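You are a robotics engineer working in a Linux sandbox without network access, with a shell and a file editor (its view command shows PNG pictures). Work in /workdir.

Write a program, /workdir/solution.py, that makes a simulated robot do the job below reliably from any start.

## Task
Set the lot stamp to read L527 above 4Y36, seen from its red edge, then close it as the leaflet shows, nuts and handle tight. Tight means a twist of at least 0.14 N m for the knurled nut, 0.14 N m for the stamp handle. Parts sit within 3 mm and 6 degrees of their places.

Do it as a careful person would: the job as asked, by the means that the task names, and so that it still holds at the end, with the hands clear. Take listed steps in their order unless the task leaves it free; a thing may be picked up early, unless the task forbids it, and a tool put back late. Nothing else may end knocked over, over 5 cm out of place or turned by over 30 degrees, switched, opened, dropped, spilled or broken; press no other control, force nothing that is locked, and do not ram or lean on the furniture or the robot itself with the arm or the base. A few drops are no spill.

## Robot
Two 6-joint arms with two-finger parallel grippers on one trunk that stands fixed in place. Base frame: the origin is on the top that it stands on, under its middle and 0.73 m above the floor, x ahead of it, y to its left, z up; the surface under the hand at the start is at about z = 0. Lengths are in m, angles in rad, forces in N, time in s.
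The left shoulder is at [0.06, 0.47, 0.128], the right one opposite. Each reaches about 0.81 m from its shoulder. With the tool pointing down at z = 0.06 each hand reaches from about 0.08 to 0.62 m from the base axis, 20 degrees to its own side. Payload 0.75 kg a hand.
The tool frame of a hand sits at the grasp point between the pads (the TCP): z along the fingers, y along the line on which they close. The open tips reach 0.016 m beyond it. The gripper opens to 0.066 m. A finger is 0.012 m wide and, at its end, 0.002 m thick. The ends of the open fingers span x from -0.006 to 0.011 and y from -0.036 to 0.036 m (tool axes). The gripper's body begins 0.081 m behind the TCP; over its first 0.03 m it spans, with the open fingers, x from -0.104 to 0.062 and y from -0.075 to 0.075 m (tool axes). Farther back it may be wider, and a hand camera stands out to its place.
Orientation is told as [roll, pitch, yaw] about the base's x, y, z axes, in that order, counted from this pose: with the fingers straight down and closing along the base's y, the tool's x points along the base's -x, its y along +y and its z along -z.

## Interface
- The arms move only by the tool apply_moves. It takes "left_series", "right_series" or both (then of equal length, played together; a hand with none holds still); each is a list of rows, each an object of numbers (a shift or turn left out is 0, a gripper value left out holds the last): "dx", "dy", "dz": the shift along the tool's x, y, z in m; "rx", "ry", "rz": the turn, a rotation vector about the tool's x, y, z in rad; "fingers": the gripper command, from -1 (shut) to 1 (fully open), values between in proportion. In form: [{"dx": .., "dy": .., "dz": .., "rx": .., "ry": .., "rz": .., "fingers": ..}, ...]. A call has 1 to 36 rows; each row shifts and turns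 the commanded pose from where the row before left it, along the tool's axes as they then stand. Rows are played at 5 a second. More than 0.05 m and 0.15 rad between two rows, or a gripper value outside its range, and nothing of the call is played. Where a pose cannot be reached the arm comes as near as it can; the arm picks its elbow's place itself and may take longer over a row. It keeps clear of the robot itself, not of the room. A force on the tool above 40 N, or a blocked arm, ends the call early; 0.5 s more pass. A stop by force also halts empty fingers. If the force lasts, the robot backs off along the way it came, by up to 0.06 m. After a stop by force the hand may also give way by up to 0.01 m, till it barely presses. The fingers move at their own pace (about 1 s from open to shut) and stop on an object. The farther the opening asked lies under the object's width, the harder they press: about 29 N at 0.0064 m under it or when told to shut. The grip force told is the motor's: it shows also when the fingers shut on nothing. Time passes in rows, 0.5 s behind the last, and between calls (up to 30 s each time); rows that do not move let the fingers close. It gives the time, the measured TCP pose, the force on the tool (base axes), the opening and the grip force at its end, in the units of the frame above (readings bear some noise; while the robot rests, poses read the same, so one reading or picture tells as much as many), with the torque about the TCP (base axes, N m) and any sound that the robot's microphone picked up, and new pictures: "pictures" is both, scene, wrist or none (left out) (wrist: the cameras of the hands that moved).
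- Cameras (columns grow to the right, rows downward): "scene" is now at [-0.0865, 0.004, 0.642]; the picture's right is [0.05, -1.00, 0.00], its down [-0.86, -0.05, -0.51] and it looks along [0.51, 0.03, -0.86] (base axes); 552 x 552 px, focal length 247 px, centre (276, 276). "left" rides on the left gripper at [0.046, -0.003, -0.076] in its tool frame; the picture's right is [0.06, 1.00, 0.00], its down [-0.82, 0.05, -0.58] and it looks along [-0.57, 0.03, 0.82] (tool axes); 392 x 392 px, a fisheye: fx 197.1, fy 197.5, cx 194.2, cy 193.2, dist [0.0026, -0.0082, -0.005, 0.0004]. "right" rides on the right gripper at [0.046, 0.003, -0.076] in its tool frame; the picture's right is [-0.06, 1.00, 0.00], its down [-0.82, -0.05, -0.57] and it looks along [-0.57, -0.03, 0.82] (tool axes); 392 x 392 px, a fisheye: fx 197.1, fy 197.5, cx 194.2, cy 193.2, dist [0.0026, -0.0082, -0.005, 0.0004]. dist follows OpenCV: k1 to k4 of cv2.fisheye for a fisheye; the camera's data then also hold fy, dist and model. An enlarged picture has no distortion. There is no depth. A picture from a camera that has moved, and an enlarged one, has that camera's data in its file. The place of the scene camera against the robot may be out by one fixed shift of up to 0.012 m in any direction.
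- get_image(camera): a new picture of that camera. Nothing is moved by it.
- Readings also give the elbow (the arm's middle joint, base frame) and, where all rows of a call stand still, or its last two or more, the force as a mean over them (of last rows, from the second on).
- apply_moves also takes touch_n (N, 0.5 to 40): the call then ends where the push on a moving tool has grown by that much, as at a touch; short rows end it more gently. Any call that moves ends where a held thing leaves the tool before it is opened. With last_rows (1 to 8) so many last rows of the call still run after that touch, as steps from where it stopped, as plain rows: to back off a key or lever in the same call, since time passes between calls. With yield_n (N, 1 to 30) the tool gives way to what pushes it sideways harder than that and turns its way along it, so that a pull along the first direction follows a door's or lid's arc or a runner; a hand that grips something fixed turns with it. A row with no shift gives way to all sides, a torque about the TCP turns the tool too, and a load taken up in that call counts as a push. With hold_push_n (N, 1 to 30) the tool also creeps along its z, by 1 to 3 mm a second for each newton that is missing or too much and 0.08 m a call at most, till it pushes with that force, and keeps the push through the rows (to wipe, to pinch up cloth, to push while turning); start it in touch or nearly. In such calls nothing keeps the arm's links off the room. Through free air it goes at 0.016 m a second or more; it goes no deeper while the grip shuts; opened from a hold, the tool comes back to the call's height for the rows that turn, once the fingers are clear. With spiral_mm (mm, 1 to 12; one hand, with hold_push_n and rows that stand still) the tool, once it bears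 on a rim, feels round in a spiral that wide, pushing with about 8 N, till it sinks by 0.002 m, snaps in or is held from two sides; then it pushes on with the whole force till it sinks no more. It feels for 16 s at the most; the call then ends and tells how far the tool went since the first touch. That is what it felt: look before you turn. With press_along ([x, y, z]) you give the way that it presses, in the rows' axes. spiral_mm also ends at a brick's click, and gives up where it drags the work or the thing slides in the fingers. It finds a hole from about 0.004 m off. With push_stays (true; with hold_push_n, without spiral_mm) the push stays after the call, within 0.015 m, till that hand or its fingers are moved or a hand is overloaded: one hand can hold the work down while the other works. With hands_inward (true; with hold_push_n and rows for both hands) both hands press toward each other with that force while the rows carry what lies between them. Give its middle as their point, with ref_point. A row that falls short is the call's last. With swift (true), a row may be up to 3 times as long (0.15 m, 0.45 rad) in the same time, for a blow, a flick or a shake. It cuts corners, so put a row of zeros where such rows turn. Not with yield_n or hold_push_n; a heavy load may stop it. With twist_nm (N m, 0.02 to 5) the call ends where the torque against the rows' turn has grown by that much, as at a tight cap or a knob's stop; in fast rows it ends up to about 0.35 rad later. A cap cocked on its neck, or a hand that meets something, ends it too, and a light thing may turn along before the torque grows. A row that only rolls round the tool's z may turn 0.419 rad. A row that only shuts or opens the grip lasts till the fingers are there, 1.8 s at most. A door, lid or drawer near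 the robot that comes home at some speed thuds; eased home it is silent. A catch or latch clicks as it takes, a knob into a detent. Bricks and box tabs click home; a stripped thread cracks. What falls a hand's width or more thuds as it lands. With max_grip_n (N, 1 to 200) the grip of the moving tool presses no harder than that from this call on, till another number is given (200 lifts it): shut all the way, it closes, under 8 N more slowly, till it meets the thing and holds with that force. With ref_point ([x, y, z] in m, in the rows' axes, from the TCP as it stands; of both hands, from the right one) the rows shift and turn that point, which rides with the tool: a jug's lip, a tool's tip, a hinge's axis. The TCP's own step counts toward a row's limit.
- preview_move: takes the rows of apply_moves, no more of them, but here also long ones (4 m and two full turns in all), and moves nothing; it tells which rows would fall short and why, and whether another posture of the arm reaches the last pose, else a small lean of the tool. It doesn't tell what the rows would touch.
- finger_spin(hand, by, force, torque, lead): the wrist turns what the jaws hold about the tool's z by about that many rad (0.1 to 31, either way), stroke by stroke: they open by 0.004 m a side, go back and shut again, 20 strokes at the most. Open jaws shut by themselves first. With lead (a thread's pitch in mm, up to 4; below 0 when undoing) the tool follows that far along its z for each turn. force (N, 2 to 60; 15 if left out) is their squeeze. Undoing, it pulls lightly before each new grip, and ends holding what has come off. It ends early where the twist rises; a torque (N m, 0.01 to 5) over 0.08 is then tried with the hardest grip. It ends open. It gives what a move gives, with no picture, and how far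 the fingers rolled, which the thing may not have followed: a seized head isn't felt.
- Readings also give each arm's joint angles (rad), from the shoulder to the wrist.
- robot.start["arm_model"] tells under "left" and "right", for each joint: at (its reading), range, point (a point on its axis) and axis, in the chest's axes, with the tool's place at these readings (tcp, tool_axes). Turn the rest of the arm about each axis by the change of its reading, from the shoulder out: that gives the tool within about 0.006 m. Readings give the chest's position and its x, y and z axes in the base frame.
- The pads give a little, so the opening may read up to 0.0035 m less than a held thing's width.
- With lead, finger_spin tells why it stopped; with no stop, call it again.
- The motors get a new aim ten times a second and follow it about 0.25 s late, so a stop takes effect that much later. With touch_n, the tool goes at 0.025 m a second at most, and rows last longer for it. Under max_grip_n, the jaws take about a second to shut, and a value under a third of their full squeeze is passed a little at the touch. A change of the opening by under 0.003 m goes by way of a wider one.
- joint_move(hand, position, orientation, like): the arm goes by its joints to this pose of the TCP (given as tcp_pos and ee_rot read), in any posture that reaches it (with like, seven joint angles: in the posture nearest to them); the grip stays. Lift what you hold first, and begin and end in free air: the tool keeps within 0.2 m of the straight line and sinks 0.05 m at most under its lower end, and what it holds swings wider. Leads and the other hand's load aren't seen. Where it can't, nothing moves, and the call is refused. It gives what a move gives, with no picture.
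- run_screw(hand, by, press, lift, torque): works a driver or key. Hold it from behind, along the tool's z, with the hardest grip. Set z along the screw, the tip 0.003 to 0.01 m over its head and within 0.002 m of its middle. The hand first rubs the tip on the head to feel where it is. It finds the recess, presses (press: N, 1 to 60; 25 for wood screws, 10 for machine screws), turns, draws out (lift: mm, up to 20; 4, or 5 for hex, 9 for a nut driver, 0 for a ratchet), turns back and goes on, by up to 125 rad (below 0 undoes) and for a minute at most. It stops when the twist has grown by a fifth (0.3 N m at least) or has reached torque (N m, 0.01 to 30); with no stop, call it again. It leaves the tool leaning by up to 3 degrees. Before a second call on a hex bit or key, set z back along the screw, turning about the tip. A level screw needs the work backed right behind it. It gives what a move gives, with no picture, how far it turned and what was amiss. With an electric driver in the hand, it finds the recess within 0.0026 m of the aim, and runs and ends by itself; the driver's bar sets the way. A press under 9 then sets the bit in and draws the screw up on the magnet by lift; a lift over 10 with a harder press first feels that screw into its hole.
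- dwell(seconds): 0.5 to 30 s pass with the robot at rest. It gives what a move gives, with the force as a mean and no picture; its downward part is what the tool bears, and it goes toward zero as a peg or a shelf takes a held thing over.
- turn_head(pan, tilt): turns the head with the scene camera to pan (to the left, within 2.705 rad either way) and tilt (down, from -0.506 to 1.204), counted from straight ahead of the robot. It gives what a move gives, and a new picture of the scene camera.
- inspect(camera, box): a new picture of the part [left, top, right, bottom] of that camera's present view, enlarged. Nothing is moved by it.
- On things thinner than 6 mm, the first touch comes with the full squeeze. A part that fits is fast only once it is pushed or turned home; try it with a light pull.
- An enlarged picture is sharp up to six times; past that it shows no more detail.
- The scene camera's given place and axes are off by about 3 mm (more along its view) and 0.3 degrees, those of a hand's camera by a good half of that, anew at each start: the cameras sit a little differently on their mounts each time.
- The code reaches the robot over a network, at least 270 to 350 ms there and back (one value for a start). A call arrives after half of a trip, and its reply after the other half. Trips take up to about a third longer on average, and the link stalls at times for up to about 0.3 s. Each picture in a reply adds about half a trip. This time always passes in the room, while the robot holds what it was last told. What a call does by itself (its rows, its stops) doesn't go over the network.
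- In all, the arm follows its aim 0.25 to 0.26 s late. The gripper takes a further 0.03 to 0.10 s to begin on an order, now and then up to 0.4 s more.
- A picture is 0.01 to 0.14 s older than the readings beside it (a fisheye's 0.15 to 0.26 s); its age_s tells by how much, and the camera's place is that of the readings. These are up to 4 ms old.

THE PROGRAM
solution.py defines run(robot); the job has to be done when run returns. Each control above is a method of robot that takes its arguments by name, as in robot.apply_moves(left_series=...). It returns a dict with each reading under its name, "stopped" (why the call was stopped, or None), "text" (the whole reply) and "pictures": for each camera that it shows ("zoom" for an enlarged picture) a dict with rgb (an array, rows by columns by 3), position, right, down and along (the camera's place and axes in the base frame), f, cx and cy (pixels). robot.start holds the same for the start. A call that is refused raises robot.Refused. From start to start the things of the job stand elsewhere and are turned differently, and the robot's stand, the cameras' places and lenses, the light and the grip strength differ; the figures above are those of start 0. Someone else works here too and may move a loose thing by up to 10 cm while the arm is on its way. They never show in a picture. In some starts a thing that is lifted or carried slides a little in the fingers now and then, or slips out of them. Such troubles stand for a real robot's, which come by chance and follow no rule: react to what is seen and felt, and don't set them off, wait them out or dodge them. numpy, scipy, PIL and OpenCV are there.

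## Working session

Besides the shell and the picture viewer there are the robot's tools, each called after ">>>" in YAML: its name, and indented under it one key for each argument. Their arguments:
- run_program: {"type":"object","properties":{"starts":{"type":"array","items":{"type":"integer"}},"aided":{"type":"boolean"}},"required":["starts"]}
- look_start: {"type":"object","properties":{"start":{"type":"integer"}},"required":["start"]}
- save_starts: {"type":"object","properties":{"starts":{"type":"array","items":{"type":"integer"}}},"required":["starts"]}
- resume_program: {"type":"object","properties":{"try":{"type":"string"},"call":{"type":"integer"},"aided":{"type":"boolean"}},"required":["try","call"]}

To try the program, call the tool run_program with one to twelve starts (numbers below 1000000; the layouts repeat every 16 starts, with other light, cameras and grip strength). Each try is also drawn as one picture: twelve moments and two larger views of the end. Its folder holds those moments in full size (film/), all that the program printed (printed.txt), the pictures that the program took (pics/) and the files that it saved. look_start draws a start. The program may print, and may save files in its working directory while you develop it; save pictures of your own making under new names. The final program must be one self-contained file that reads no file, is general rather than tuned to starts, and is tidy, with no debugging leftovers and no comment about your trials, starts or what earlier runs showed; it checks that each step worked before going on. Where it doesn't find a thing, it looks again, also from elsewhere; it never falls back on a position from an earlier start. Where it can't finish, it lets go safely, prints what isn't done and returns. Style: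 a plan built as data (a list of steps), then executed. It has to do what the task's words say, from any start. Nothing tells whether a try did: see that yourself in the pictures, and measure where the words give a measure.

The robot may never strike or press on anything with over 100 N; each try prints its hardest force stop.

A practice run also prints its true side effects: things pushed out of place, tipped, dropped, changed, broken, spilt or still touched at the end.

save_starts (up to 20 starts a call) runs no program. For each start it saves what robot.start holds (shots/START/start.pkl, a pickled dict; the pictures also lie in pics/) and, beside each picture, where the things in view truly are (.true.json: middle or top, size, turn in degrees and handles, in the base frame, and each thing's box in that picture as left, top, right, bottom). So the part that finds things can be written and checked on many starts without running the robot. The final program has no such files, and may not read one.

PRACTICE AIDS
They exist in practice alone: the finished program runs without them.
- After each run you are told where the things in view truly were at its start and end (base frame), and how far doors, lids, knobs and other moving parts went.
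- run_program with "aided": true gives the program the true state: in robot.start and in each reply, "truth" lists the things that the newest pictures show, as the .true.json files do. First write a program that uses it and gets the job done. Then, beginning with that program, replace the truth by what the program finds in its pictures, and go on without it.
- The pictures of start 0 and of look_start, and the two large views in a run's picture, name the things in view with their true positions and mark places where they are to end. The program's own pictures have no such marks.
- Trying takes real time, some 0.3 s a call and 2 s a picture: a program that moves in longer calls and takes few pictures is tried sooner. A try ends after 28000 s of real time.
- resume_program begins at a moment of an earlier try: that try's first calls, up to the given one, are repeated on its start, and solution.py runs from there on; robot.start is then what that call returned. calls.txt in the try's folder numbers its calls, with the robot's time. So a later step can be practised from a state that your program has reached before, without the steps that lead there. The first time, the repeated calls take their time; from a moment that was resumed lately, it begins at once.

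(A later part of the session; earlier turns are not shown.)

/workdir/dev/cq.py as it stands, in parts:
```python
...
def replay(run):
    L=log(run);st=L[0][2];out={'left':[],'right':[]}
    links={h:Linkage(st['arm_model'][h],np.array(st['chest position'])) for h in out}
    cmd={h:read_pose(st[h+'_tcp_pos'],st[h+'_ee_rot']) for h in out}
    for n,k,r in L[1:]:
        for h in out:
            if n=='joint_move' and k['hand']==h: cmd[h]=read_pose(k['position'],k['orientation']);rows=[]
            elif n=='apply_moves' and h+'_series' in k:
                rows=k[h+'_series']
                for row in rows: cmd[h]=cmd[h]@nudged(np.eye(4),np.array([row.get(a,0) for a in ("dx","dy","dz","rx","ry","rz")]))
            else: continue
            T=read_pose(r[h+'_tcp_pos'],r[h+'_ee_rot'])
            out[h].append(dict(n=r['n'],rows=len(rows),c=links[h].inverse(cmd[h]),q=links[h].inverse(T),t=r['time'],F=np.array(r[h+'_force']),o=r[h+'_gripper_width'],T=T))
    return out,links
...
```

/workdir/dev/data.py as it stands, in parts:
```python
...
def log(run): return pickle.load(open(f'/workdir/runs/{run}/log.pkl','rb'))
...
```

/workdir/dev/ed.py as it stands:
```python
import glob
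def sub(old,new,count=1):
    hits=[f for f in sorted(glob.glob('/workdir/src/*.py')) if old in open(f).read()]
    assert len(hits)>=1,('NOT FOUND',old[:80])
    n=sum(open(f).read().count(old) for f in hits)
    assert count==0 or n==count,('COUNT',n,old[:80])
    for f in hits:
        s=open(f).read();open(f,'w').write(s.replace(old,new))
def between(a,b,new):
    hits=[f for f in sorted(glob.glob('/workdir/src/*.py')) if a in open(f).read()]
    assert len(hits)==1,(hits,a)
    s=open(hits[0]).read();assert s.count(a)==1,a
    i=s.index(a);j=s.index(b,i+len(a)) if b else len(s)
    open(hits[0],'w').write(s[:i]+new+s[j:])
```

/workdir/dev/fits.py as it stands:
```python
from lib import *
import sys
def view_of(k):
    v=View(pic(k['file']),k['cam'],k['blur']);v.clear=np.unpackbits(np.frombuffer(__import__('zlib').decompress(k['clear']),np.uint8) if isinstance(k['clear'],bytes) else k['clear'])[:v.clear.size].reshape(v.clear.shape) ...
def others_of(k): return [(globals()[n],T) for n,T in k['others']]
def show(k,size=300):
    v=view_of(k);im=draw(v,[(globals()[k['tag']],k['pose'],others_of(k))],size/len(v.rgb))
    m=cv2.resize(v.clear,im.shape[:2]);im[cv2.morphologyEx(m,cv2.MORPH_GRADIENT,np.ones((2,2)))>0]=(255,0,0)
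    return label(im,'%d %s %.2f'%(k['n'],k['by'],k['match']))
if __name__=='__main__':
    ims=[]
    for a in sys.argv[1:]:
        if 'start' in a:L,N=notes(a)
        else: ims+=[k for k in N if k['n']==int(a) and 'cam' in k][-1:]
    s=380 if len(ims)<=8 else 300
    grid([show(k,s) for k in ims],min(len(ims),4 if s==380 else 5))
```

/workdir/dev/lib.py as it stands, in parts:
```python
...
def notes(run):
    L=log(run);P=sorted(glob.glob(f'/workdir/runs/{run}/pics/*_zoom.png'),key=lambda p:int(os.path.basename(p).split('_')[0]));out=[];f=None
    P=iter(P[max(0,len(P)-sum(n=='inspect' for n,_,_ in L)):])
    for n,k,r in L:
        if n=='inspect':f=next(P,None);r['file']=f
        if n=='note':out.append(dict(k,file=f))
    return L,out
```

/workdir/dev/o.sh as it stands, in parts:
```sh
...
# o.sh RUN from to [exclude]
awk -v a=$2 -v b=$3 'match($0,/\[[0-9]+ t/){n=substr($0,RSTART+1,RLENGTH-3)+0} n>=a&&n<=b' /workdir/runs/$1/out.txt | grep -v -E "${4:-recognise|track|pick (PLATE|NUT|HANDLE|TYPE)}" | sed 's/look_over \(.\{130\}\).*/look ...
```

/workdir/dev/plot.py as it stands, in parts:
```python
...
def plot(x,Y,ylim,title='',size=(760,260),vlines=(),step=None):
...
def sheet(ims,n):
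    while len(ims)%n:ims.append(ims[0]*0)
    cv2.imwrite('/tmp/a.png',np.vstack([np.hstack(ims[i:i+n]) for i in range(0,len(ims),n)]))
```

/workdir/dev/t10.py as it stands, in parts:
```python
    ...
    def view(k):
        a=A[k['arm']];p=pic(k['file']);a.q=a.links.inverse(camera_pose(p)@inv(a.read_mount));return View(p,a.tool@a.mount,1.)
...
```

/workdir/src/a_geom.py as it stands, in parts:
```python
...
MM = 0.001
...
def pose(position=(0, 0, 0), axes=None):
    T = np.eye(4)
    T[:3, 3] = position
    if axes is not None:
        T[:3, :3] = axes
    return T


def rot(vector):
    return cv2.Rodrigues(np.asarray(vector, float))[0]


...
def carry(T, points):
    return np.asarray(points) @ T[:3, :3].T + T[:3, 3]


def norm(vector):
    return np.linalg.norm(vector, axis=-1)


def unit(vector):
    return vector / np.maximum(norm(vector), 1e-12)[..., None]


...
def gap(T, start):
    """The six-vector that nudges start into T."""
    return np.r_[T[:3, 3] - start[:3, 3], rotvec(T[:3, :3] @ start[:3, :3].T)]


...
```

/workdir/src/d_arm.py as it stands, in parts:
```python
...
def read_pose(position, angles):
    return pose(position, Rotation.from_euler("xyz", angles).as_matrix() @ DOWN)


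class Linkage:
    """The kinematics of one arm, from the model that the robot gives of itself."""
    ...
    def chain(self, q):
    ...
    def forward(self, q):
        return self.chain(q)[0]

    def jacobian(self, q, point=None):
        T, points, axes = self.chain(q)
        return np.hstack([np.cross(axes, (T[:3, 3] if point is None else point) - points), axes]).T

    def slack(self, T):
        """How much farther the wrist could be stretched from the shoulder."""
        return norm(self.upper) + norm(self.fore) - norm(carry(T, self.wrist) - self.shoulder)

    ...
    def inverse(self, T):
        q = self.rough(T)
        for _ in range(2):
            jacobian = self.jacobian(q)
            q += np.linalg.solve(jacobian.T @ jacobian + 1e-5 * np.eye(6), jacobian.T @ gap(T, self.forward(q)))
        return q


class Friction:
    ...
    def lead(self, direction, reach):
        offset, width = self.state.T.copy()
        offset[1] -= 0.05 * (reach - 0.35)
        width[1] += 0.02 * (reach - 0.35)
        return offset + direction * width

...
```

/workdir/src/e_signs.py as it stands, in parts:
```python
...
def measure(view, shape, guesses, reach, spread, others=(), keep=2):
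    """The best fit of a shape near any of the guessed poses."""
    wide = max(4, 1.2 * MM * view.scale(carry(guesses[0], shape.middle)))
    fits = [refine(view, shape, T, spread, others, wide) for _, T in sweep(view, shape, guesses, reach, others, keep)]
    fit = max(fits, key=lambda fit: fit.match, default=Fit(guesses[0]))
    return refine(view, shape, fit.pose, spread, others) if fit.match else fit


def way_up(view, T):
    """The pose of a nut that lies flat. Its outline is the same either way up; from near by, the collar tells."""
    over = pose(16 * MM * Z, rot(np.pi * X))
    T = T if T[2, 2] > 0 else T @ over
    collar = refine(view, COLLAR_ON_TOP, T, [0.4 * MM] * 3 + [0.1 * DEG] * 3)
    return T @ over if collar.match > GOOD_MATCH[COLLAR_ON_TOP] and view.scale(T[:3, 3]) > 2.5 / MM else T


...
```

```bash
cd /workdir/dev; cat > e23.py <<'E'
from ed import *
sub('''def way_up(view, T):''','''def gauge(view, shape, guesses, reach, spread, others=()):
    """Measure, with fresh starts from nearer and farther off, since parallel edges can trap a fit."""
    fit = first = measure(view, shape, guesses, reach, spread, others)
    ray = unit(carry(first.pose, shape.middle) - view.eye)
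    for depth in (-5, 5) + (-12, 12) * int(first.match < 0.6):
        other = measure(view, shape, [pose(depth * MM * ray) @ first.pose], 3 * MM, spread, others, keep=1)
        fit = other if other.match > fit.match + 0.04 else fit
    return fit


def way_up(view, T):''')
E
python3 e23.py; cat > t62.py <<'E'
from fits import *
import time
tot=0
for run in sys.argv[1:]:
    L,N=notes(run)
    for i,k in enumerate(N):
        if k.get('by') in('pick','track','sits','examine_held'):
            sh=globals()[k['tag']];v=view_of(k);o=others_of(k);tot+=1
            g=gauge(v,sh,k['guesses'],k['reach'],k['spread'],o)
            if g.match>k['match']+0.03 and norm(gap(g.pose,k['pose'])[:3])>0.5*MM:print(run[4:],k['n'],k['by'],k['tag'],'%.2f -> %.2f'%(k['match'],g.match),(gap(k['pose'],k['guesses'][0])[:3]/MM).round(1),(gap(g.pose,k['guesses'][0])[:3]/MM).round(1))
print(tot)
E
(python3 t62.py 019_start81 019_start82 019_start83 019_start94  > /tmp/o1 &  python3 t62.py 019_start91 019_start92 019_start93 019_start85 > /tmp/o2; wait; cat /tmp/o1 /tmp/o2)
```

```text
start81 432 sits TYPE 0.79 -> 0.92 [-0.5 -1.1 -1.1] [-0.8 -1.7 -1. ]
start82 285 examine_held TYPE 0.65 -> 0.73 [ 0.5 -0.4 -1. ] [0.2 0.1 0.3]
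start82 303 pick TYPE 0.72 -> 0.76 [-0.9  1.   1.3] [-0.6  0.5  0.3]
start83 331 pick TYPE 0.58 -> 0.66 [ 1.2  2.3 -1.2] [ 1.8 -0.4 -5.2]
start83 389 sits TYPE 0.51 -> 0.85 [-4.3  2.2  9.6] [-1.2  0.1 -8. ]
start83 428 sits TYPE 0.51 -> 0.87 [-4.3  2.1  9.5] [-0.8 -0.  -8.6]
start83 473 sits TYPE 0.57 -> 0.89 [-4.2  3.7  1.7] [-1.2  0.8 -8.2]
start83 613 pick PLATE 0.55 -> 0.81 [-2.7 -2.4 -1.4] [-3.4 -4.8 -2.7]
start94 379 sits TYPE 0.80 -> 0.85 [-1.2 -1.4  0.1] [-1.8 -1.9 -0.2]
363
start91 306 pick TYPE 0.60 -> 0.66 [ 0.6  0.9 -0. ] [-0.2 -0.2  0.4]
start92 196 pick TYPE 0.07 -> 0.13 [-1.4 -6.2 -0.2] [ -7.9 -10.6  11.2]
start93 161 pick TYPE 0.48 -> 0.71 [ 0.3  7.9 -2.6] [ 1.5 -0.9 -6. ]
start93 163 pick TYPE 0.46 -> 0.68 [ 0.7 -1.9 -1.1] [ 1.1 -8.7 -3.3]
start93 213 pick TYPE 0.42 -> 0.62 [-15.4   7.3  -1.4] [-2.3  1.3 -7.8]
start93 215 pick TYPE 0.42 -> 0.66 [-0.3 -0.1 -0.4] [13.2 -6.2 -6.3]
start93 279 pick TYPE 0.56 -> 0.66 [ 0.7 -0.3  0.8] [-0.1 -0.1  0.7]
start85 545 sits TYPE 0.89 -> 0.99 [ 0.6  0.9 -1.1] [ 0.7  1.1 -0.5]
343
```

```bash
cd /workdir/runs; for r in 81 82 83 85 91; do echo "### $r"; grep -E 'wind True|unscrew|== .*(nut|handle)' 019_start$r/out.txt | sed 's/^ *//; s/ t[0-9]*\]/]/; s/true knurled n//; s/true stamp han//; s/ cpu.*//; s/F\[[^]]*\]//; s/roll//' | grep -v '==' | cut -c1-190; done
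```

```text
### 81
[786] wind True  1.44 left -0.43 z 34.7 o19.4  M0.18  [212.   1.  41.] y-122 t0 M 3 2 3 1 -4 3 -2 4 -1 3 -0 -0 2 8 4 9 6 7 9 15 17 14 15 7 -0 22 18
[802] unscrew None  -0.57 left -0.11 z 34.3 o31.6  M0.01  [212.   0.  41.] y-8 t0 M 1
[832] wind True  0.97 left -0.04 z 35.6 o19.8  M0.35  [137. -98.  41.] y50 t0 M 9 3 -2 -1 6 5 8 11 8 9 13 20 14 18 21 26 23 26 22 38 35
[856] wind True  -1.75 left -0.24 z 33.1 o19.6  M0.28  [212.   0.  41.] y-27 t0 M 8 4 19 17 28 21 29 25 32 28
[968] wind True  1.79 left -0.01 z 49.4 o36.2  M0.44  [174. -48.  78.] y82 t0 M 4 5 6 8 3 6 6 4 3 6 17 23 29 24 30 44
### 82
[919] wind True  0.81 left -0.34 z 33.7 o20.7  M0.20  [370. -82.  41.] y-1 t0 M 5 0 3 1 3 7 5 5 6 7 6 7 5 7 9 9 8 13 5 16 17 9 24 20
[936] unscrew None  -1.19 left -0.02 z 34.5 o31.5  M0.02  [370. -82.  41.] y97 t0 M -3
[976] wind True  1.18 left -0.39 z 34.7 o19.4  M0.29  [377.  42.  41.] y38 t0 M 7 3 3 7 5 5 5 5 3 4 8 6 2 5 11 12 11 14 6 14 19 18 21 24 26 28 29
[1003] wind True  -1.56 left -0.18 z 34.1 o19.4  M0.31  [370. -82.  41.] y75 t0 M 22 21 25 17 23 13 5 2 24 32 31
[1116] wind True  2.45 left -0.14 z 48.5 o35.5  M0.31  [376. -18.  78.] y46 t0 M 5 9 6 6 7 5 3 6 8 3 10 2 -3 5 3 25 26 50 31
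### 83
[986] wind True  0.68 left -1.74 z 31.3 o19.6  M0.23  [452.  31.  41.] y-63 t0 M 7 2 5 6 5 2 8 5 4 5 5 9 7 13 17 14 5 -1 -2 16 17 21 23
[1003] unscrew None  -2.60 left -1.49 z 34.4 o31.4  M0.02  [451.  30.  41.] y32 t0 M -2
[1036] wind True  0.64 left -0.30 z 34.3 o19.6  M0.32  [403. 145.  41.] y125 t0 M 4 -2 5 7 5 11 5 4 12 3 4 8 8 6 3 13 11 18 20 26 25 24 25 32
[1055] wind True  -2.18 left -1.56 z 32.2 o19.6  M0.33  [450.  30.  41.] y12 t0 M 19 27 26 26 27 33
[1194] wind True  2.06 left -0.06 z 48.5 o36.1  M0.33  [425.  87.  78.] y-167 t0 M 7 7 5 8 7 5 9 7 5 4 5 4 13 20 26 30 33
### 85
[995] wind True  1.20 left -0.39 z 34.7 o19.6  M0.17  [218. -91.  41.] y114 t0 M 4 -0 3 6 6 -1 5 7 3 -4 2 7 10 8 5 5 6 9 4 3 9 8 18 17
[1011] unscrew None  -0.80 left -0.08 z 35.4 o31.4  M0.01  [219. -90.  41.] y-134 t0 M -4
[1064] wind True  1.48 left -0.48 z 34.5 o20.0  M0.34  [105. -38.  41.] y-107 t0 M 5 4 10 23 48 34
[1087] wind True  -1.59 left -0.24 z 35.0 o19.6  M0.30  [218. -90.  41.] y-175 t0 M -6 4 19 19 19 19 16 31 25 28 30
[1198] wind True  1.82 left 0.10 z 49.7 o36.3  M0.55  [161. -63.  78.] y166 t0 M 5 8 5 11 5 3 6 12 20 29 25 53 55
### 91
[774] wind True  1.44 left -0.43 z 33.7 o19.5  M0.20  [128. 167.  41.] y-136 t0 M 5 -2 -2 -7 6 -4 1 6 4 -2 -1 -4 1 -4 7 5 9 1 13 3 4 3 13 12 17 23 20
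[790] unscrew None  -0.55 left -0.11 z 35.0 o31.6  M0.01  [128. 167.  41.] y-23 t0 M -1
[827] wind True  1.32 left -0.40 z 33.7 o20.3  M0.32  [245. 126.  41.] y117 t0 M -5 5 2 4 -3 5 6 -3 -3 0 5 9 2 10 2 4 12 11 14 19 17 20 12 14 6 41 32
[844] wind True  -1.96 left -0.22 z 34.6 o19.9  M0.33  [128. 167.  41.] y-29 t0 M 6 -4 21 20 36 33
[965] wind True  1.98 left -0.04 z 48.0 o36.3  M0.37  [187. 146.  78.] y-169 t0 M 3 11 9 6 9 6 7 3 3 8 10 7 25 22 25 31 37
```

```bash
cd /workdir/dev; python3 pc.py 019_start82 1058 1082 frame v | cut -c1-150; python3 pc.py 019_start82 1096 1120 frame | cut -c1-150
```

```text
1058 2 pad [376.  -19.4  91.4] roll -2.60 o35.8 M-0.01 [10. 15.  2.] [372. -20.  24.] y-94 t0 
1059 17 pad [376.3 -18.5  91. ] roll -0.81 o35.8 M0.01 [-3. -4.  6.] [372. -20.  24.] y-94 t0 
1060 17 pad [376.7 -19.4  90.8] roll 0.99 o35.8 M0.06 [ 4.  6. -0.] [372. -20.  24.] y-94 t0 
1061 16 pad [376.4 -19.5  90.4] roll 2.59 o35.8 M0.05 [ 5.  6. -0.] [372. -20.  24.] y-94 t0 
1062 2 pad [376.3 -19.4  90.5] roll 2.59 o35.8 M0.01 [ -9. -11.  -4.] [372. -20.  24.] y-94 t0 
1063 2 pad [376.5 -19.9  90.5] roll 2.59 o51.8 M0.01 [-6. -7. -3.] [372. -20.  24.] y-94 t0 
1064 0 pad [376.4 -20.   91.5] roll 2.59 o51.8 M0.01 [-6. -9. -4.] [372. -20.  24.] y-94 t0 
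1065 36 pad [375.7 -19.4  89.9] roll -2.16 o51.8 M0.00 [-1. -1. -4.] [372. -20.  24.] y-94 t0 
1066 6 pad [375.8 -18.3  89.7] roll -2.60 o51.8 M-0.04 [ 7. 10. -0.] [372. -20.  24.] y-94 t0 
    1067 track HANDLE 0.52 [376.32 -19.    48.58]
1068 2 pad [375.7 -22.   86.6] roll -2.60 o51.8 M0.01 [-5. -8. -3.] [372. -20.  24.] y-94 t0 
1069 2 pad [378.4 -17.1  91.8] roll -2.60 o51.8 M-0.05 [-4. -6. -4.] [372. -20.  24.] y-94 t0 
1070 2 pad [375.5 -20.4  88.9] roll -2.60 o51.8 M0.02 [7. 9. 1.] [372. -20.  24.] y-94 t0 
1071 2 pad [372.9 -20.6  87.9] roll -2.60 o36.2 M0.07 [1. 2. 0.] [372. -20.  24.] y-94 t0 
1072 17 pad [376.5 -17.1  87.4] roll -0.80 o36.2 M0.09 [ -8. -12.   0.] [373. -21.  24.] y-95 t0 
1073 17 pad [379.4 -21.9  87.1] roll 0.99 o36.2 M0.03 [  2.   1. -10.] [371. -22.  24.] y-97 t0 
1074 16 pad [373.  -18.6  86.8] roll 2.60 o36.2 M-0.00 [  2.   2. -10.] [369. -15.  24.] y-102 t0 
1075 2 pad [372.9 -18.6  86.8] roll 2.60 o36.2 M-0.03 [ -7. -10.  -3.] [369. -15.  24.] y-102 t0 
1076 2 pad [373.7 -18.1  86.3] roll 2.60 o52.2 M0.01 [6. 8. 3.] [369. -15.  24.] y-102 t0 
1077 0 pad [373.  -19.1  86.9] roll 2.60 o52.2 M0.00 [-6. -8. -3.] [369. -15.  24.] y-102 t0 
1078 36 pad [373.5 -17.4  90.1] roll -2.01 o52.2 M-0.01 [-0. -2. -4.] [369. -15.  24.] y-102 t0 
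1079 7 pad [376.6 -18.1  90.9] roll -2.60 o52.2 M-0.02 [ 2.  5. -3.] [369. -15.  24.] y-102 t0 
    1080 track HANDLE 0.51 [373.61 -15.15  47.94]
1081 2 pad [371.9 -14.3  86.3] roll -2.61 o52.2 M-0.03 [ -9. -15.  -3.] [369. -15.  24.] y-102 t0 
1082 2 pad [374.7 -14.5  88. ] roll -2.61 o52.2 M-0.01 [-10. -15.  -3.] [369. -15.  24.] y-102 t0 
1096 2 pad [375.1 -10.9  93. ] roll -2.60 o51.8 M0.02 [2. 2. 0.] [369. -15.  24.] y-102 t0 
1097 2 pad [378.  -13.2  93. ] roll -2.60 o35.5 M-0.02 [6. 9. 5.] [369. -15.  24.] y-102 t0 
1098 17 pad [373.7 -18.6  92.5] roll -0.81 o35.5 M0.05 [ -9. -13.  10.] [368. -14.  24.] y-103 t0 
1099 10 pad [370.2 -16.2  92.3] roll -0.02 o35.5 M0.09 [-12. -15.   8.] [368. -12.  24.] y-104 t0 
1100 5 pad [369.7 -15.5  92.3] roll 0.15 o35.5 M0.06 [-10.  -9.  14.] [368. -12.  24.] y-104 t0 
1101 5 pad [368.9 -14.8  92. ] roll 0.32 o35.5 M0.06 [-3.  3. 22.] [368. -12.  24.] y-104 t0 
1102 5 pad [368.9 -14.4  92. ] roll 0.49 o35.5 M0.07 [ 5. 14.  7.] [369. -12.  24.] y-104 t0 
1103 5 pad [368.9 -13.7  92.2] roll 0.66 o35.5 M0.05 [-6. -5. -7.] [369. -12.  24.] y-104 t0 
1104 5 pad [370.  -12.6  92.1] roll 0.83 o35.5 M0.03 [ 3. 12.  1.] [370. -12.  24.] y-105 t0 
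1105 5 pad [370.1 -11.8  91.8] roll 1.00 o35.5 M0.06 [10. 21.  6.] [371. -12.  24.] y-105 t0 
1106 5 pad [370.3 -11.   91.8] roll 1.17 o35.5 M0.08 [ 5. 13.  0.] [371. -12.  24.] y-105 t0 
1107 5 pad [370.6 -10.5  91.9] roll 1.34 o35.5 M0.03 [ 1.  6. -4.] [371. -12.  24.] y-105 t0 
1108 5 pad [371.2  -9.7  91.5] roll 1.51 o35.5 M0.10 [ 9. 19.  5.] [371. -12.  24.] y-106 t0 
1109 5 pad [371.8  -9.3  91.6] roll 1.68 o35.5 M0.02 [ 4. 12. -1.] [371. -12.  24.] y-106 t0 
1110 5 pad [373.1  -9.9  91.3] roll 1.86 o35.5 M-0.03 [ 4. 11. -2.] [372. -13.  24.] y-107 t0 
1111 5 pad [374.7 -10.5  91.5] roll 2.03 o35.5 M0.05 [ 7. 13. -2.] [373. -15.  24.] y-108 t0 
1112 5 pad [376.5 -11.6  91.6] roll 2.20 o35.5 M0.03 [15. 20.  5.] [374. -16.  24.] y-109 t0 
1113 5 pad [377.5 -12.5  91.2] roll 2.35 o35.5 M0.25 [15. 20.  5.] [374. -17.  24.] y-110 t0 
1114 4 pad [377.4 -12.3  91.2] roll 2.39 o35.5 M0.26 [ 5.  5. 12.] [374. -17.  24.] y-110 t0 
1115 4 pad [377.5 -12.4  91.1] roll 2.42 o35.5 M0.50 [ 6.  4. 12.] [374. -17.  24.] y-110 t0 
1116 4 pad [377.8 -12.9  91.1] roll 2.45 o35.5 M0.31 [-0. -5.  7.] [374. -17.  24.] y-110 t0 
1117 2 pad [378.  -13.1  91.1] roll 2.45 o35.5 M0.10 [1. 3. 2.] [374. -17.  24.] y-110 t0 
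1118 2 pad [378.  -13.5  90.3] roll 2.45 o47.5 M-0.01 [4. 6. 2.] [374. -17.  24.] y-110 t0 
1119 8 pad [378.2 -14.3 121.5] roll 2.46 o47.5 M0.00 [-11. -15.  -5.] [374. -17.  24.] y-110 t0 
1120 0 pad [378.3 -14.3 121.5] roll 2.46 o47.5 M0.03 [2. 4. 3.] [374. -17.  24.] y-110 t0 
```

```bash
cd /workdir/dev; cat > t63.py <<'E'
from lib import *
np.set_printoptions(precision=2,floatmode='fixed')
for run in ['019_start82','019_start85']:
    L=log(run);st=L[0][2]
    for h in ('left','right'):
        lk=Linkage(st['arm_model'][h],np.array(st['chest position']))
        D=[];G=[];S=[]
        for n,k,r in L:
            if n=='apply_moves' and h+'_series' in k:
                T=read_pose(r[h+'_tcp_pos'],r[h+'_ee_rot']);qr=np.array(r[h+'_joint angles'])[lk.JOINTS]
                D.append(lk.inverse(T)-qr);G.append(gap(lk.forward(qr),T));S.append(lk.slack(T))
        D,G,S=np.array(D)*1e3,np.array(G)*1e3,np.array(S)
        print(run,h,'pose gap mean',G.mean(0),'sd',G.std(0))
        for a,b in ((0,.008),(.008,.02),(.02,.06),(.06,1)):
            m=(S>a)&(S<b)
            if m.sum()>3:print('   slack',a,m.sum(),'dq mean',D[m].mean(0),'sd',D[m].std(0))
print(st['chest axes'],st['chest position'],st['arm_model']['left'])
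E
python3 t63.py; python3 cq.py 019_start82 1064 1071
```

```text
019_start82 left pose gap mean [-0.06 -0.07 -0.08 -0.03  0.02  0.17] sd [0.29 0.28 0.34 0.99 0.91 1.01]
   slack 0.008 14 dq mean [-0.12 -0.55  0.74 -0.07 -0.38  0.01] sd [0.69 1.76 3.13 0.91 2.03 0.68]
   slack 0.02 196 dq mean [-0.14 -0.09 -0.05 -0.04  0.22 -0.31] sd [0.61 0.95 1.72 0.77 1.41 0.92]
   slack 0.06 108 dq mean [-0.16 -0.24  0.04 -0.05  0.13 -0.25] sd [0.72 0.95 1.05 0.81 1.12 0.91]
019_start82 right pose gap mean [-0.06 -0.04  0.01  0.06 -0.10 -0.04] sd [0.30 0.26 0.37 1.01 0.97 0.97]
   slack 0.008 6 dq mean [-0.11  0.81 -2.19  0.50  1.12 -0.43] sd [0.72 1.12 2.65 1.08 1.43 0.56]
   slack 0.02 149 dq mean [ 0.01  0.35 -0.70 -0.04  0.41 -0.04] sd [0.58 1.03 1.77 0.74 1.36 0.94]
   slack 0.06 285 dq mean [-0.04  0.38 -0.50  0.07  0.27 -0.11] sd [0.73 0.89 1.07 0.85 1.10 1.01]
019_start85 left pose gap mean [ 0.03 -0.01 -0.08 -0.02  0.06  0.04] sd [0.30 0.25 0.32 1.10 0.97 0.96]
   slack 0.02 96 dq mean [ 0.07 -0.32  0.18 -0.19 -0.08  0.13] sd [0.61 1.00 1.43 0.83 1.33 0.81]
   slack 0.06 161 dq mean [ 0.17 -0.13  0.03  0.02  0.28  0.09] sd [0.73 0.80 1.06 0.84 1.14 0.96]
019_start85 right pose gap mean [-0.05  0.02  0.02 -0.08  0.19  0.10] sd [0.29 0.26 0.31 1.13 0.84 1.00]
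   slack 0.008 11 dq mean [ 0.36  0.47 -0.60  0.16  0.38 -0.03] sd [0.66 0.87 1.39 0.80 1.25 0.93]
   slack 0.06 593 dq mean [-0.05 -0.07  0.20 -0.22 -0.23  0.17] sd [0.71 0.78 0.98 0.88 1.10 1.09]
[[1.0, 0.0004, 0.0], [-0.0004, 1.0, 0.0], [0.0, 0.0, 1.0]] [0.0, -0.0, 0.128] {'at': [0.89535, 0.24086, 0.0, 1.29591, 0.00035, 1.61687, 0.89431], 'range': [[-3.05433, 3.05433], [-1.81514, 1.22173], [0.0, 0.0], [0.03491, 3.10669], [-3.05433, 3.05433], [-1.8326, 2.19911], [-3.05433, 3.05433]], 'point': [[0.06, 0.47, -0.048], [0.06, 0.47, 0.0], [0.06, 0.47, 0.0], [0.1409, 0.369, 0.2772], [0.2659, 0.213, 0.284], [0.3284, 0.135, 0.2874], [0.3276, 0.136, 0.1826]], 'axis': [[0.0, 0.0, -1.0], [0.7804, 0.6253, 0.0], [0.0, 0.0, 0.0], [0.7804, 0.6253, 0.0], [-0.6249, 0.7799, -0.034], [0.7804, 0.6253, -0.0003], [0.0078, -0.0092, 0.9999]], 'slides': [False, False, False, False, False, False, False], 'tcp': [0.3269, 0.1369, 0.0876], 'tool_axes': [[-1.0, 0.0001, 0.007], [0.0002, 1.0, 0.0092], [-0.007, 0.0092, -0.9999]]}
r 1064  0 moved    0.0   -0.8   -1.8    0.0    2.7   -0.0 | lead   -0.6  -22.6  -12.4    3.5    1.1   -1.6
r 1065 36 moved   10.7   10.9  -14.5    0.9    7.4 -4747.0 | lead   -2.7  -46.2   -6.0    0.9   -1.2   -8.7
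r 1066  6 moved   -2.2   -2.6    5.3    2.5   -4.1 -442.4 | lead   -2.4  -49.8   -0.0   -1.5   -2.3   -2.2
r 1068  2 moved   -2.0   -0.5   11.1   -4.4    3.1    6.1 | lead    1.0  -24.8   -9.5    0.9    1.3   -0.6
r 1069  2 moved    0.2    0.2  -17.5    2.7   -8.4   -5.8 | lead    1.9  -25.2  -20.6    1.0    3.1   -0.8
r 1070  2 moved    0.0   -0.8   11.0    2.1    9.8   -0.1 | lead    5.2  -24.4   -7.9   -1.6    9.5    2.3
r 1071  2 moved    3.6   -1.7    6.2    0.2    1.4    0.6 | lead    1.6  -22.7  -14.1   -1.8    8.1    1.6
```

```bash
cd /workdir/dev; cat plot.py | head -30; cat > t64.py <<'E'
from cq import *
np.set_printoptions(precision=2,floatmode='fixed')
import pickle
R=[]
for s in (81,82,83,85,91,92,93,94):
    out,links=replay('019_start%d'%s)
    for h in out:
        for p,e in zip(out[h],out[h][1:]):
            R.append(dict(s=s,h=h,n=e['n'],rows=e['rows'],mv=e['q']-p['q'],dc=e['c']-p['c'],lead=e['c']-e['q'],pl=p['c']-p['q'],q=e['q'],o=e['o'],slack=links[h].slack(e['T']),z=e['T'][2,3],lag=gap(links[h].forward(e['c']),e['T']),F=e['F']))
pickle.dump(R,open('/tmp/R.pkl','wb'))
# moves of a joint against its command
f=lambda v:' '.join('%6.1f'%x for x in v*1e3)
c=0
for r in R:
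    if r['o']>0.028 and not .034<r['o']<.037 and 0<r['rows']<5 and r['mv'][2]*r['dc'][2]<0 and abs(r['mv'][2])>5e-3 and abs(r['dc'][2])>3e-3:
        c+=1
        if c<16:print(r['s'],r['h'][0],r['n'],'sl%3.0f'%(r['slack']*1e3),'dc',f(r['dc'][[1,2,4]]),'mv',f(r['mv'][[1,2,4]]),'lead',f(r['lead'][[1,2,4]]))
print(c,len(R))
E
python3 t64.py
```

```text
import numpy as np,cv2
COL=[(200,0,0),(0,150,0),(0,0,255),(200,0,200),(0,170,200),(120,120,120)]
def plot(x,Y,ylim,title='',size=(760,260),vlines=(),step=None):
    w,h=size;im=np.full((h,w,3),255,np.uint8);x=np.asarray(x,float);Y=np.asarray(Y,float).reshape(len(x),-1)
    x0,x1=x.min(),x.max()+1e-9
    fx=lambda v:int(30+(v-x0)/(x1-x0)*(w-40));fy=lambda v:int(np.clip(h-15-(v-ylim[0])/(ylim[1]-ylim[0])*(h-30),0,h))
    for v in np.linspace(*ylim,7):cv2.line(im,(30,fy(v)),(w,fy(v)),(220,220,220));cv2.putText(im,'%g'%round(v,2),(0,fy(v)+4),0,.35,(0,0,0))
    for v in np.linspace(x0,x1,9)[:-1]:cv2.putText(im,'%.4g'%v,(fx(v),h-2),0,.35,(0,0,0))
    for v,c in vlines:cv2.line(im,(fx(v),0),(fx(v),h),c)
    for c in range(Y.shape[1]):
        for a,b in zip(x,Y[:,c]):cv2.circle(im,(fx(a),fy(b)),1,COL[c%6],-1)
    cv2.putText(im,title,(35,11),0,.45,(0,0,0));return im
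def sheet(ims,n):
    while len(ims)%n:ims.append(ims[0]*0)
    cv2.imwrite('/tmp/a.png',np.vstack([np.hstack(ims[i:i+n]) for i in range(0,len(ims),n)]))
82 r 428 sl 73 dc    1.7  -14.0    6.2 mv   -0.6    7.9   -9.5 lead   -3.6  -16.3    5.0
82 r 1081 sl 31 dc   55.3  -20.4    5.7 mv    4.6    7.0  -10.0 lead   -1.7  -21.5    7.4
85 r 841 sl 18 dc   43.7   -9.0    8.3 mv   -0.1   10.2   -2.7 lead    5.6  -51.7   26.0
92 l 375 sl 55 dc  -18.8  -16.7   11.9 mv   -0.1    9.2   -7.5 lead  -27.4  -23.3   12.4
4 5788
```

```bash
cd /workdir/dev; cat > t65.py <<'E'
import pickle,numpy as np
from plot import *
np.set_printoptions(precision=2,floatmode='fixed',suppress=True,linewidth=200)
R=[r for r in pickle.load(open('/tmp/R.pkl','rb')) if r['o']>0.028 and not .034<r['o']<.037 and r['rows']>0]
ims=[]
for a,b in ((0,.04),(.04,.08),(.08,.15),(.15,1)):
  for j in (2,4):
    S=[r for r in R if a<r['slack']<b and abs(r['mv'][j])>6e-3 and r['rows']<9]
    keys=sorted({(r['s'],r['h']) for r in S})
    A=np.array([[np.sign(r['mv'][j]),r['lead'][1]*1e3,r['lead'][6-j]*1e3*0]+[float((r['s'],r['h'])==k) for k in keys] for r in S]);y=np.array([r['lead'][j]*1e3 for r in S])
    x=np.linalg.lstsq(A,y,rcond=None)[0];print('slack',a,'joint',j,len(S),x[:2],'rms %.1f'%np.std(y-A@x),'offsets',x[3:].round(0))
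    if j==2:
        Y=np.full((len(S),2),99.);res=y-A[:,3:]@x[3:]
        Y[np.arange(len(S)),(A[:,0]>0).astype(int)]=res
        ims.append(plot(A[:,1],Y,(-30,30),'slack %.2f elbow lead vs shoulder lead'%a))
sheet(ims,2)
E
python3 t65.py
```

```text
slack 0 joint 2 99 [ 3.58 -0.25] rms 9.9 offsets [ -9.00 -21.00 -15.00 -13.00 -17.00  -7.00 -20.00 -23.00 -18.00 -13.00 -10.00 -13.00 -10.00]
slack 0 joint 4 94 [1.92 0.11] rms 6.5 offsets [ 3.00  6.00  3.00  2.00  4.00 -1.00  5.00  7.00  6.00  1.00  1.00  2.00  2.00]
slack 0.04 joint 2 179 [ 7.12 -0.07] rms 6.1 offsets [ -9.00 -11.00  -7.00  -8.00 -10.00 -12.00 -10.00  -5.00  -7.00 -10.00 -10.00 -15.00  -3.00 -10.00 -10.00]
slack 0.04 joint 4 175 [3.99 0.04] rms 4.9 offsets [ 1.00  4.00  1.00  1.00  2.00  1.00  1.00  0.00  1.00  2.00  1.00  4.00 -0.00  2.00  2.00]
slack 0.08 joint 2 149 [ 6.93 -0.03] rms 4.3 offsets [ -6.00 -10.00  -6.00  -7.00  -9.00  -6.00  -6.00  -8.00  -8.00  -8.00  -5.00  -6.00]
slack 0.08 joint 4 155 [3.03 0.02] rms 3.9 offsets [ 1.00  1.00 -1.00  2.00  2.00 -3.00  0.00  2.00  2.00  1.00  1.00 -1.00]
slack 0.15 joint 2 247 [6.58 0.01] rms 2.7 offsets [-5.00 -5.00 -4.00 -5.00 -6.00 -5.00 -5.00 -6.00 -6.00 -4.00 -5.00 -4.00 -5.00 -4.00 -5.00 -5.00]
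slack 0.15 joint 4 261 [ 2.74 -0.00] rms 3.2 offsets [-1.00 -0.00 -2.00  1.00  1.00 -3.00 -2.00  0.00  1.00 -1.00 -0.00  1.00 -1.00 -1.00 -1.00 -1.00]
```

View /tmp/a.png

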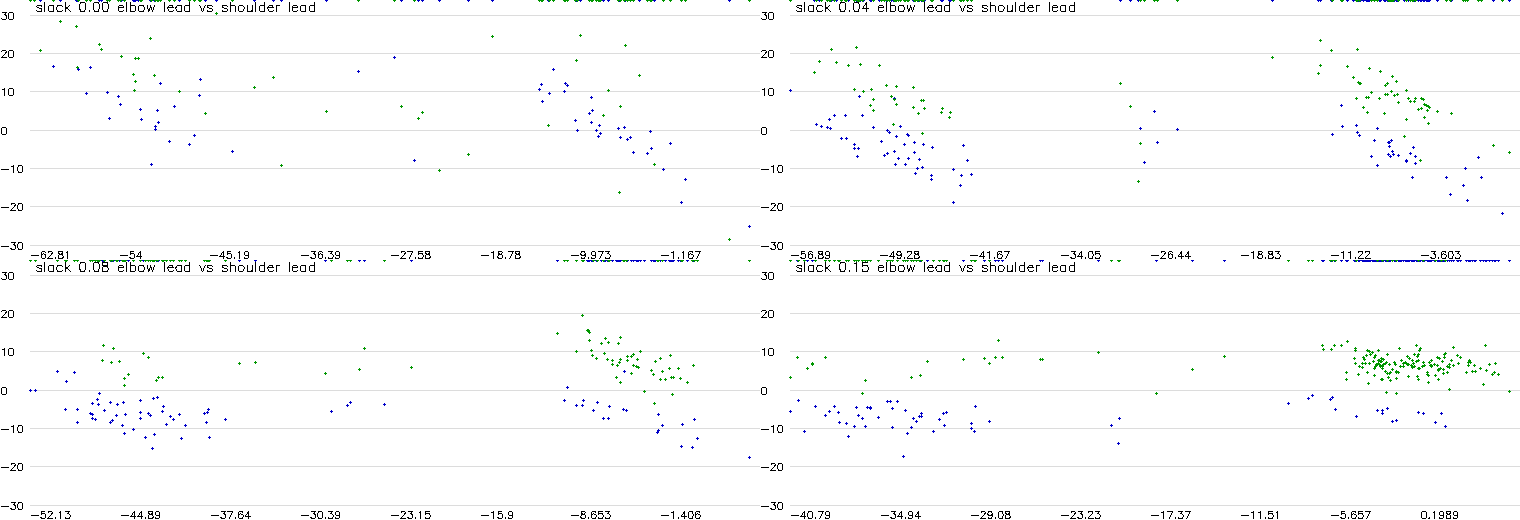

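```bash
cd /workdir/dev; sed -i "s/F=np.array(r\[h+'_force'\]),/F=np.array(r[h+'_force']),M=np.array(r[h+'_wrist_torque']),/" cq.py; cat > t66.py <<'E'
from cq import *
np.set_printoptions(precision=2,floatmode='fixed')
import pickle
f=lambda v:' '.join('%6.1f'%x for x in v)
ALL=[]
for s,h in ((85,'left'),(82,'right'),(82,'left'),(83,'left'),(85,'right')):
    out,links=replay('019_start%d'%s);E=out[h];lk=links[h]
    tau=np.array([lk.jacobian(e['q']).T@np.r_[e['F'],e['M']] for e in E]);lead=np.array([e['c']-e['q'] for e in E])
    g=np.array([[1,norm((lk.chain(e['q'])[1][4]-lk.shoulder)[:2]),np.sin(e['q'][1]),np.cos(e['q'][1])] for e in E])
    near=np.array([lk.slack(e['T'])>0.06 for e in E])
    res=np.zeros_like(lead);K=[]
    for j in range(6):
        A=np.c_[tau[:,j],g];x=np.linalg.lstsq(A,lead[:,j],rcond=None)[0];res[:,j]=lead[:,j]-A@x;K.append(-1/x[0])
    print(s,h,'K',np.array(K),'res mrad',res.std(0)*1e3)
    W=[]
    for e,r in zip(E,res):
        w=carry(e['T'],lk.wrist);d=lk.jacobian(e['q'],w)@r;W.append(d[:3]@unit(w-lk.shoulder))
    W=np.array(W)*1e3;print('   radial sd %.2f'%W.std(),'autocorr',[round(np.corrcoef(W[:-k],W[k:])[0,1],2) for k in (1,2,3,5,8)],'at anchors %.2f'%W[[e['rows']==0 for e in E]].std())
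    if (s,h)==(85,'left'):
        for e,w,t,r in zip(E,W,tau,res):
            if 164<=e['n']<=189:print(e['n'],e['rows'],'%5.2f'%w,f(r*1e3))
E
python3 t66.py
```

```text
85 left K [  398.80   196.83   480.70  1274.96 -8328.93    20.78] res mrad [ 2.55 15.08  6.82  2.41  5.71  4.23]
   radial sd 1.04 autocorr [np.float64(0.34), np.float64(0.09), np.float64(0.1), np.float64(0.0), np.float64(0.08)] at anchors 0.88
164 2  0.60   -1.8  -20.4   -2.5   -2.0   -0.5    0.6
165 5  2.86   -2.2   -6.8  -11.7    0.2   11.3    3.6
166 0  2.66   -0.1   -5.4  -10.9   -1.1   11.7    2.3
167 26  0.28    1.8   14.1   -1.9   -3.0   -2.5   -0.5
170 1  0.08    2.7   16.6   -0.5   -1.1   -1.0   -3.2
172 4  1.67   -2.7   31.1  -11.8    2.4   14.3   -7.6
173 3  0.04    4.3    5.8   -0.3    0.5   -2.5   -1.8
174 2  1.44    0.7  -28.2  -10.1   -1.6    5.9    1.4
175 2  3.00   -1.7  -11.9  -21.0    1.6   12.9   -4.4
176 1  0.10   -1.9   -1.2   -0.7    1.6   -5.0    2.1
177 1  1.64   -0.5    4.1  -11.5   -2.4    7.9    2.9
178 1  0.72    0.5    7.2   -5.1   -4.7    8.5    7.1
179 1 -0.06    0.0    5.5    0.5   -4.0   -6.4    2.4
180 2 -0.64   -1.6   11.8    4.5    1.3    3.1   -7.3
181 1 -1.27    1.4    7.8    9.0    1.8   -5.4   -2.2
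182 1  0.39    1.8    5.1   -2.8    2.7   -4.0   -0.3
183 5 -0.04   -0.8   13.8    0.3   -0.7   -1.9   -4.9
184 3  0.02    2.6  -16.9   -0.1   -3.8    2.3   -0.3
185 3  0.07    1.8  -33.2   -0.5   -1.2   -2.9   -1.0
186 2  0.20   -3.1  -13.6   -1.4    2.6    0.4    3.5
187 1  0.41   -0.0   -7.3   -2.9    0.8   -3.5    2.6
188 1 -0.03    0.8   -1.4    0.2    0.5    0.1   -0.3
189 5 -0.01   -0.9   14.9    0.1   -0.2    2.8   -3.3
82 right K [  248.72   228.59   507.77   173.28 22610.07    14.37] res mrad [ 2.18 16.76  5.21  2.38  4.93  3.63]
   radial sd 0.71 autocorr [np.float64(0.28), np.float64(0.12), np.float64(0.07), np.float64(-0.06), np.float64(0.0)] at anchors 0.57
82 left K [  453.14   257.66   470.59   220.51 -1883.51    13.83] res mrad [ 2.07 17.34  6.25  2.42  5.73  3.91]
   radial sd 0.78 autocorr [np.float64(0.35), np.float64(0.07), np.float64(-0.04), np.float64(-0.11), np.float64(0.11)] at anchors 0.75
83 left K [ 408.00  282.29 1809.03  242.57 2037.34   13.71] res mrad [ 1.80 16.07  9.90  2.31  6.62  3.66]
   radial sd 0.74 autocorr [np.float64(0.29), np.float64(-0.03), np.float64(0.03), np.float64(0.05), np.float64(-0.05)] at anchors 0.82
85 right K [ 276.00  232.54  431.22  135.63 5313.79   15.08] res mrad [ 2.20 13.74  4.80  2.68  4.55  4.14]
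   radial sd 0.88 autocorr [np.float64(0.42), np.float64(0.19), np.float64(0.08), np.float64(0.09), np.float64(0.07)] at anchors 0.75
```

```bash
cd /workdir/dev; cat > t67.py <<'E'
from cq import *
np.set_printoptions(precision=2,floatmode='fixed')
S=[];Z0=[]
for s in (81,82,83,85,91,92,93,94):
    out,links=replay('019_start%d'%s)
    for h in out:
        lk=links[h];since=0
        for p,e in zip(out[h],out[h][1:]):
            since=0 if e['rows']==0 else since+1
            mv=e['q']-p['q'];free=e['o']>0.028 and not .034<e['o']<.037
            if np.abs(e['c']-p['c']).max()<1e-6 and abs(e['o']-p['o'])<1e-3 and e['rows']==1: Z0.append(gap(e['T'],p['T']))
            if free and np.abs(mv[[0,1,2,4]]).min()>8e-3:
                S.append(dict(e,mv=mv,lk=lk,key=(s,h),since=since,reach=norm((lk.chain(e['q'])[1][4]-lk.shoulder)[:2])))
print('still calls',len(Z0),np.std(Z0,0)*1e3)
S=[e for e in S if e['rows']<9];print(len(S))
res=np.zeros((len(S),6))
for j in range(6):
    A=np.array([[1,e['reach'],np.sign(e['mv'][j]),np.sign(e['mv'][j])*e['reach']] for e in S]);y=np.array([e['c'][j]-e['q'][j] for e in S])
    x=np.linalg.lstsq(A,y,rcond=None)[0];res[:,j]=y-A@x
print('joint res',res.std(0)*1e3);print(np.corrcoef(res.T))
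C=[];Cw=[]
for e,r in zip(S,res):
    b=rot(-np.arctan2(*(e['T'][:2,3]-e['lk'].shoulder[:2])[::-1])*Z);d=e['lk'].jacobian(e['q'])@r;C.append(np.r_[b@d[:3],b@d[3:]])
    d=e['lk'].jacobian(e['q'],carry(e['T'],e['lk'].wrist))@r;Cw.append(b@d[:3])
C=np.array(C)*1e3;print('tcp radial, tangential, up, turns',C.std(0),'robust',1.48*np.median(np.abs(C),0),'wrist',np.std(Cw,0)*1e3)
for k in (1,2,3,4,5):
    m=np.array([min(e['since'],5)==k for e in S]);print(k,m.sum(),C[m].std(0))
E
python3 t67.py 2>&1 | grep -v Warn | head -30
```

```text
still calls 93 [0.21 0.34 0.53 1.62 0.99 0.64]
81
joint res [2.22 2.86 4.13 3.56 3.33 4.49]
[[ 1.00  0.02  0.01 -0.42  0.00  0.57]
 [ 0.02  1.00 -0.71  0.11  0.46 -0.05]
 [ 0.01 -0.71  1.00 -0.06 -0.67  0.02]
 [-0.42  0.11 -0.06  1.00  0.13 -0.50]
 [ 0.00  0.46 -0.67  0.13  1.00 -0.01]
 [ 0.57 -0.05  0.02 -0.50 -0.01  1.00]]
tcp radial, tangential, up, turns [0.80 0.72 0.81 3.19 2.96 3.30] robust [0.65 0.75 0.63 3.55 2.53 3.48] wrist [0.76 0.80 0.83]
1 26 [0.86 0.51 0.83 2.68 2.90 2.80]
2 39 [0.83 0.70 0.78 3.03 2.91 3.47]
3 2 [0.34 0.76 0.00 2.68 1.84 2.37]
4 6 [0.50 1.17 0.95 4.16 2.67 3.97]
5 8 [0.41 0.70 0.74 4.08 2.53 2.74]
```

```bash
cd /workdir/dev; cat > t68.py <<'E'
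from cq import *
np.set_printoptions(precision=2,floatmode='fixed')
S=[]
for s in (81,82,83,85,91,92,93,94):
    out,links=replay('019_start%d'%s)
    for h in out:
        lk=links[h]
        for p,e in zip(out[h],out[h][1:]):
            if e['rows']==1 and abs(e['o']-p['o'])<1e-3:
                d=gap(lk.forward(e['c']),lk.forward(p['c']));m=gap(e['T'],p['T'])
                S.append((norm(d[:3])*1e3,norm(d[3:])*1e3,norm(m[:3])*1e3,norm(m[3:])*1e3,p['rows']))
S=np.array(S)
for a,b in ((-1,.01),(.01,.3),(.3,.5),(.5,.7),(.7,1),(1,1.5),(1.5,3),(3,50)):
    m=(S[:,0]>a)&(S[:,0]<=b);print(a,b,m.sum(),'cmd rot %.1f'%S[m,1].mean(),'moved mm',np.percentile(S[m,2],[25,50,75,90]),'mrad',np.percentile(S[m,3],[25,50,75,90]))
E
python3 t68.py 2>&1 | grep -v Warn | head -30
```

```text
-1 0.01 94 cmd rot 0.0 moved mm [0.73 0.96 1.11 1.25] mrad [1.00 2.00 2.68 3.00]
0.01 0.3 21 cmd rot 2.5 moved mm [0.22 0.36 0.66 0.83] mrad [0.00 0.00 3.75 6.48]
0.3 0.5 37 cmd rot 3.1 moved mm [0.24 0.33 0.93 1.65] mrad [ 0.00  3.00  7.34 10.27]
0.5 0.7 51 cmd rot 3.6 moved mm [0.24 0.42 1.10 1.85] mrad [1.00 2.00 6.27 8.60]
0.7 1 62 cmd rot 5.0 moved mm [0.37 0.97 1.63 2.07] mrad [ 2.24  5.75  8.61 10.08]
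1 1.5 96 cmd rot 6.6 moved mm [0.28 0.64 1.29 1.76] mrad [2.00 3.42 6.20 9.49]
1.5 3 80 cmd rot 9.8 moved mm [0.67 1.30 1.68 2.26] mrad [ 3.24  5.83  7.71 10.26]
3 50 97 cmd rot 23.8 moved mm [0.62 0.95 1.50 1.93] mrad [4.00 5.76 8.01 9.35]
```

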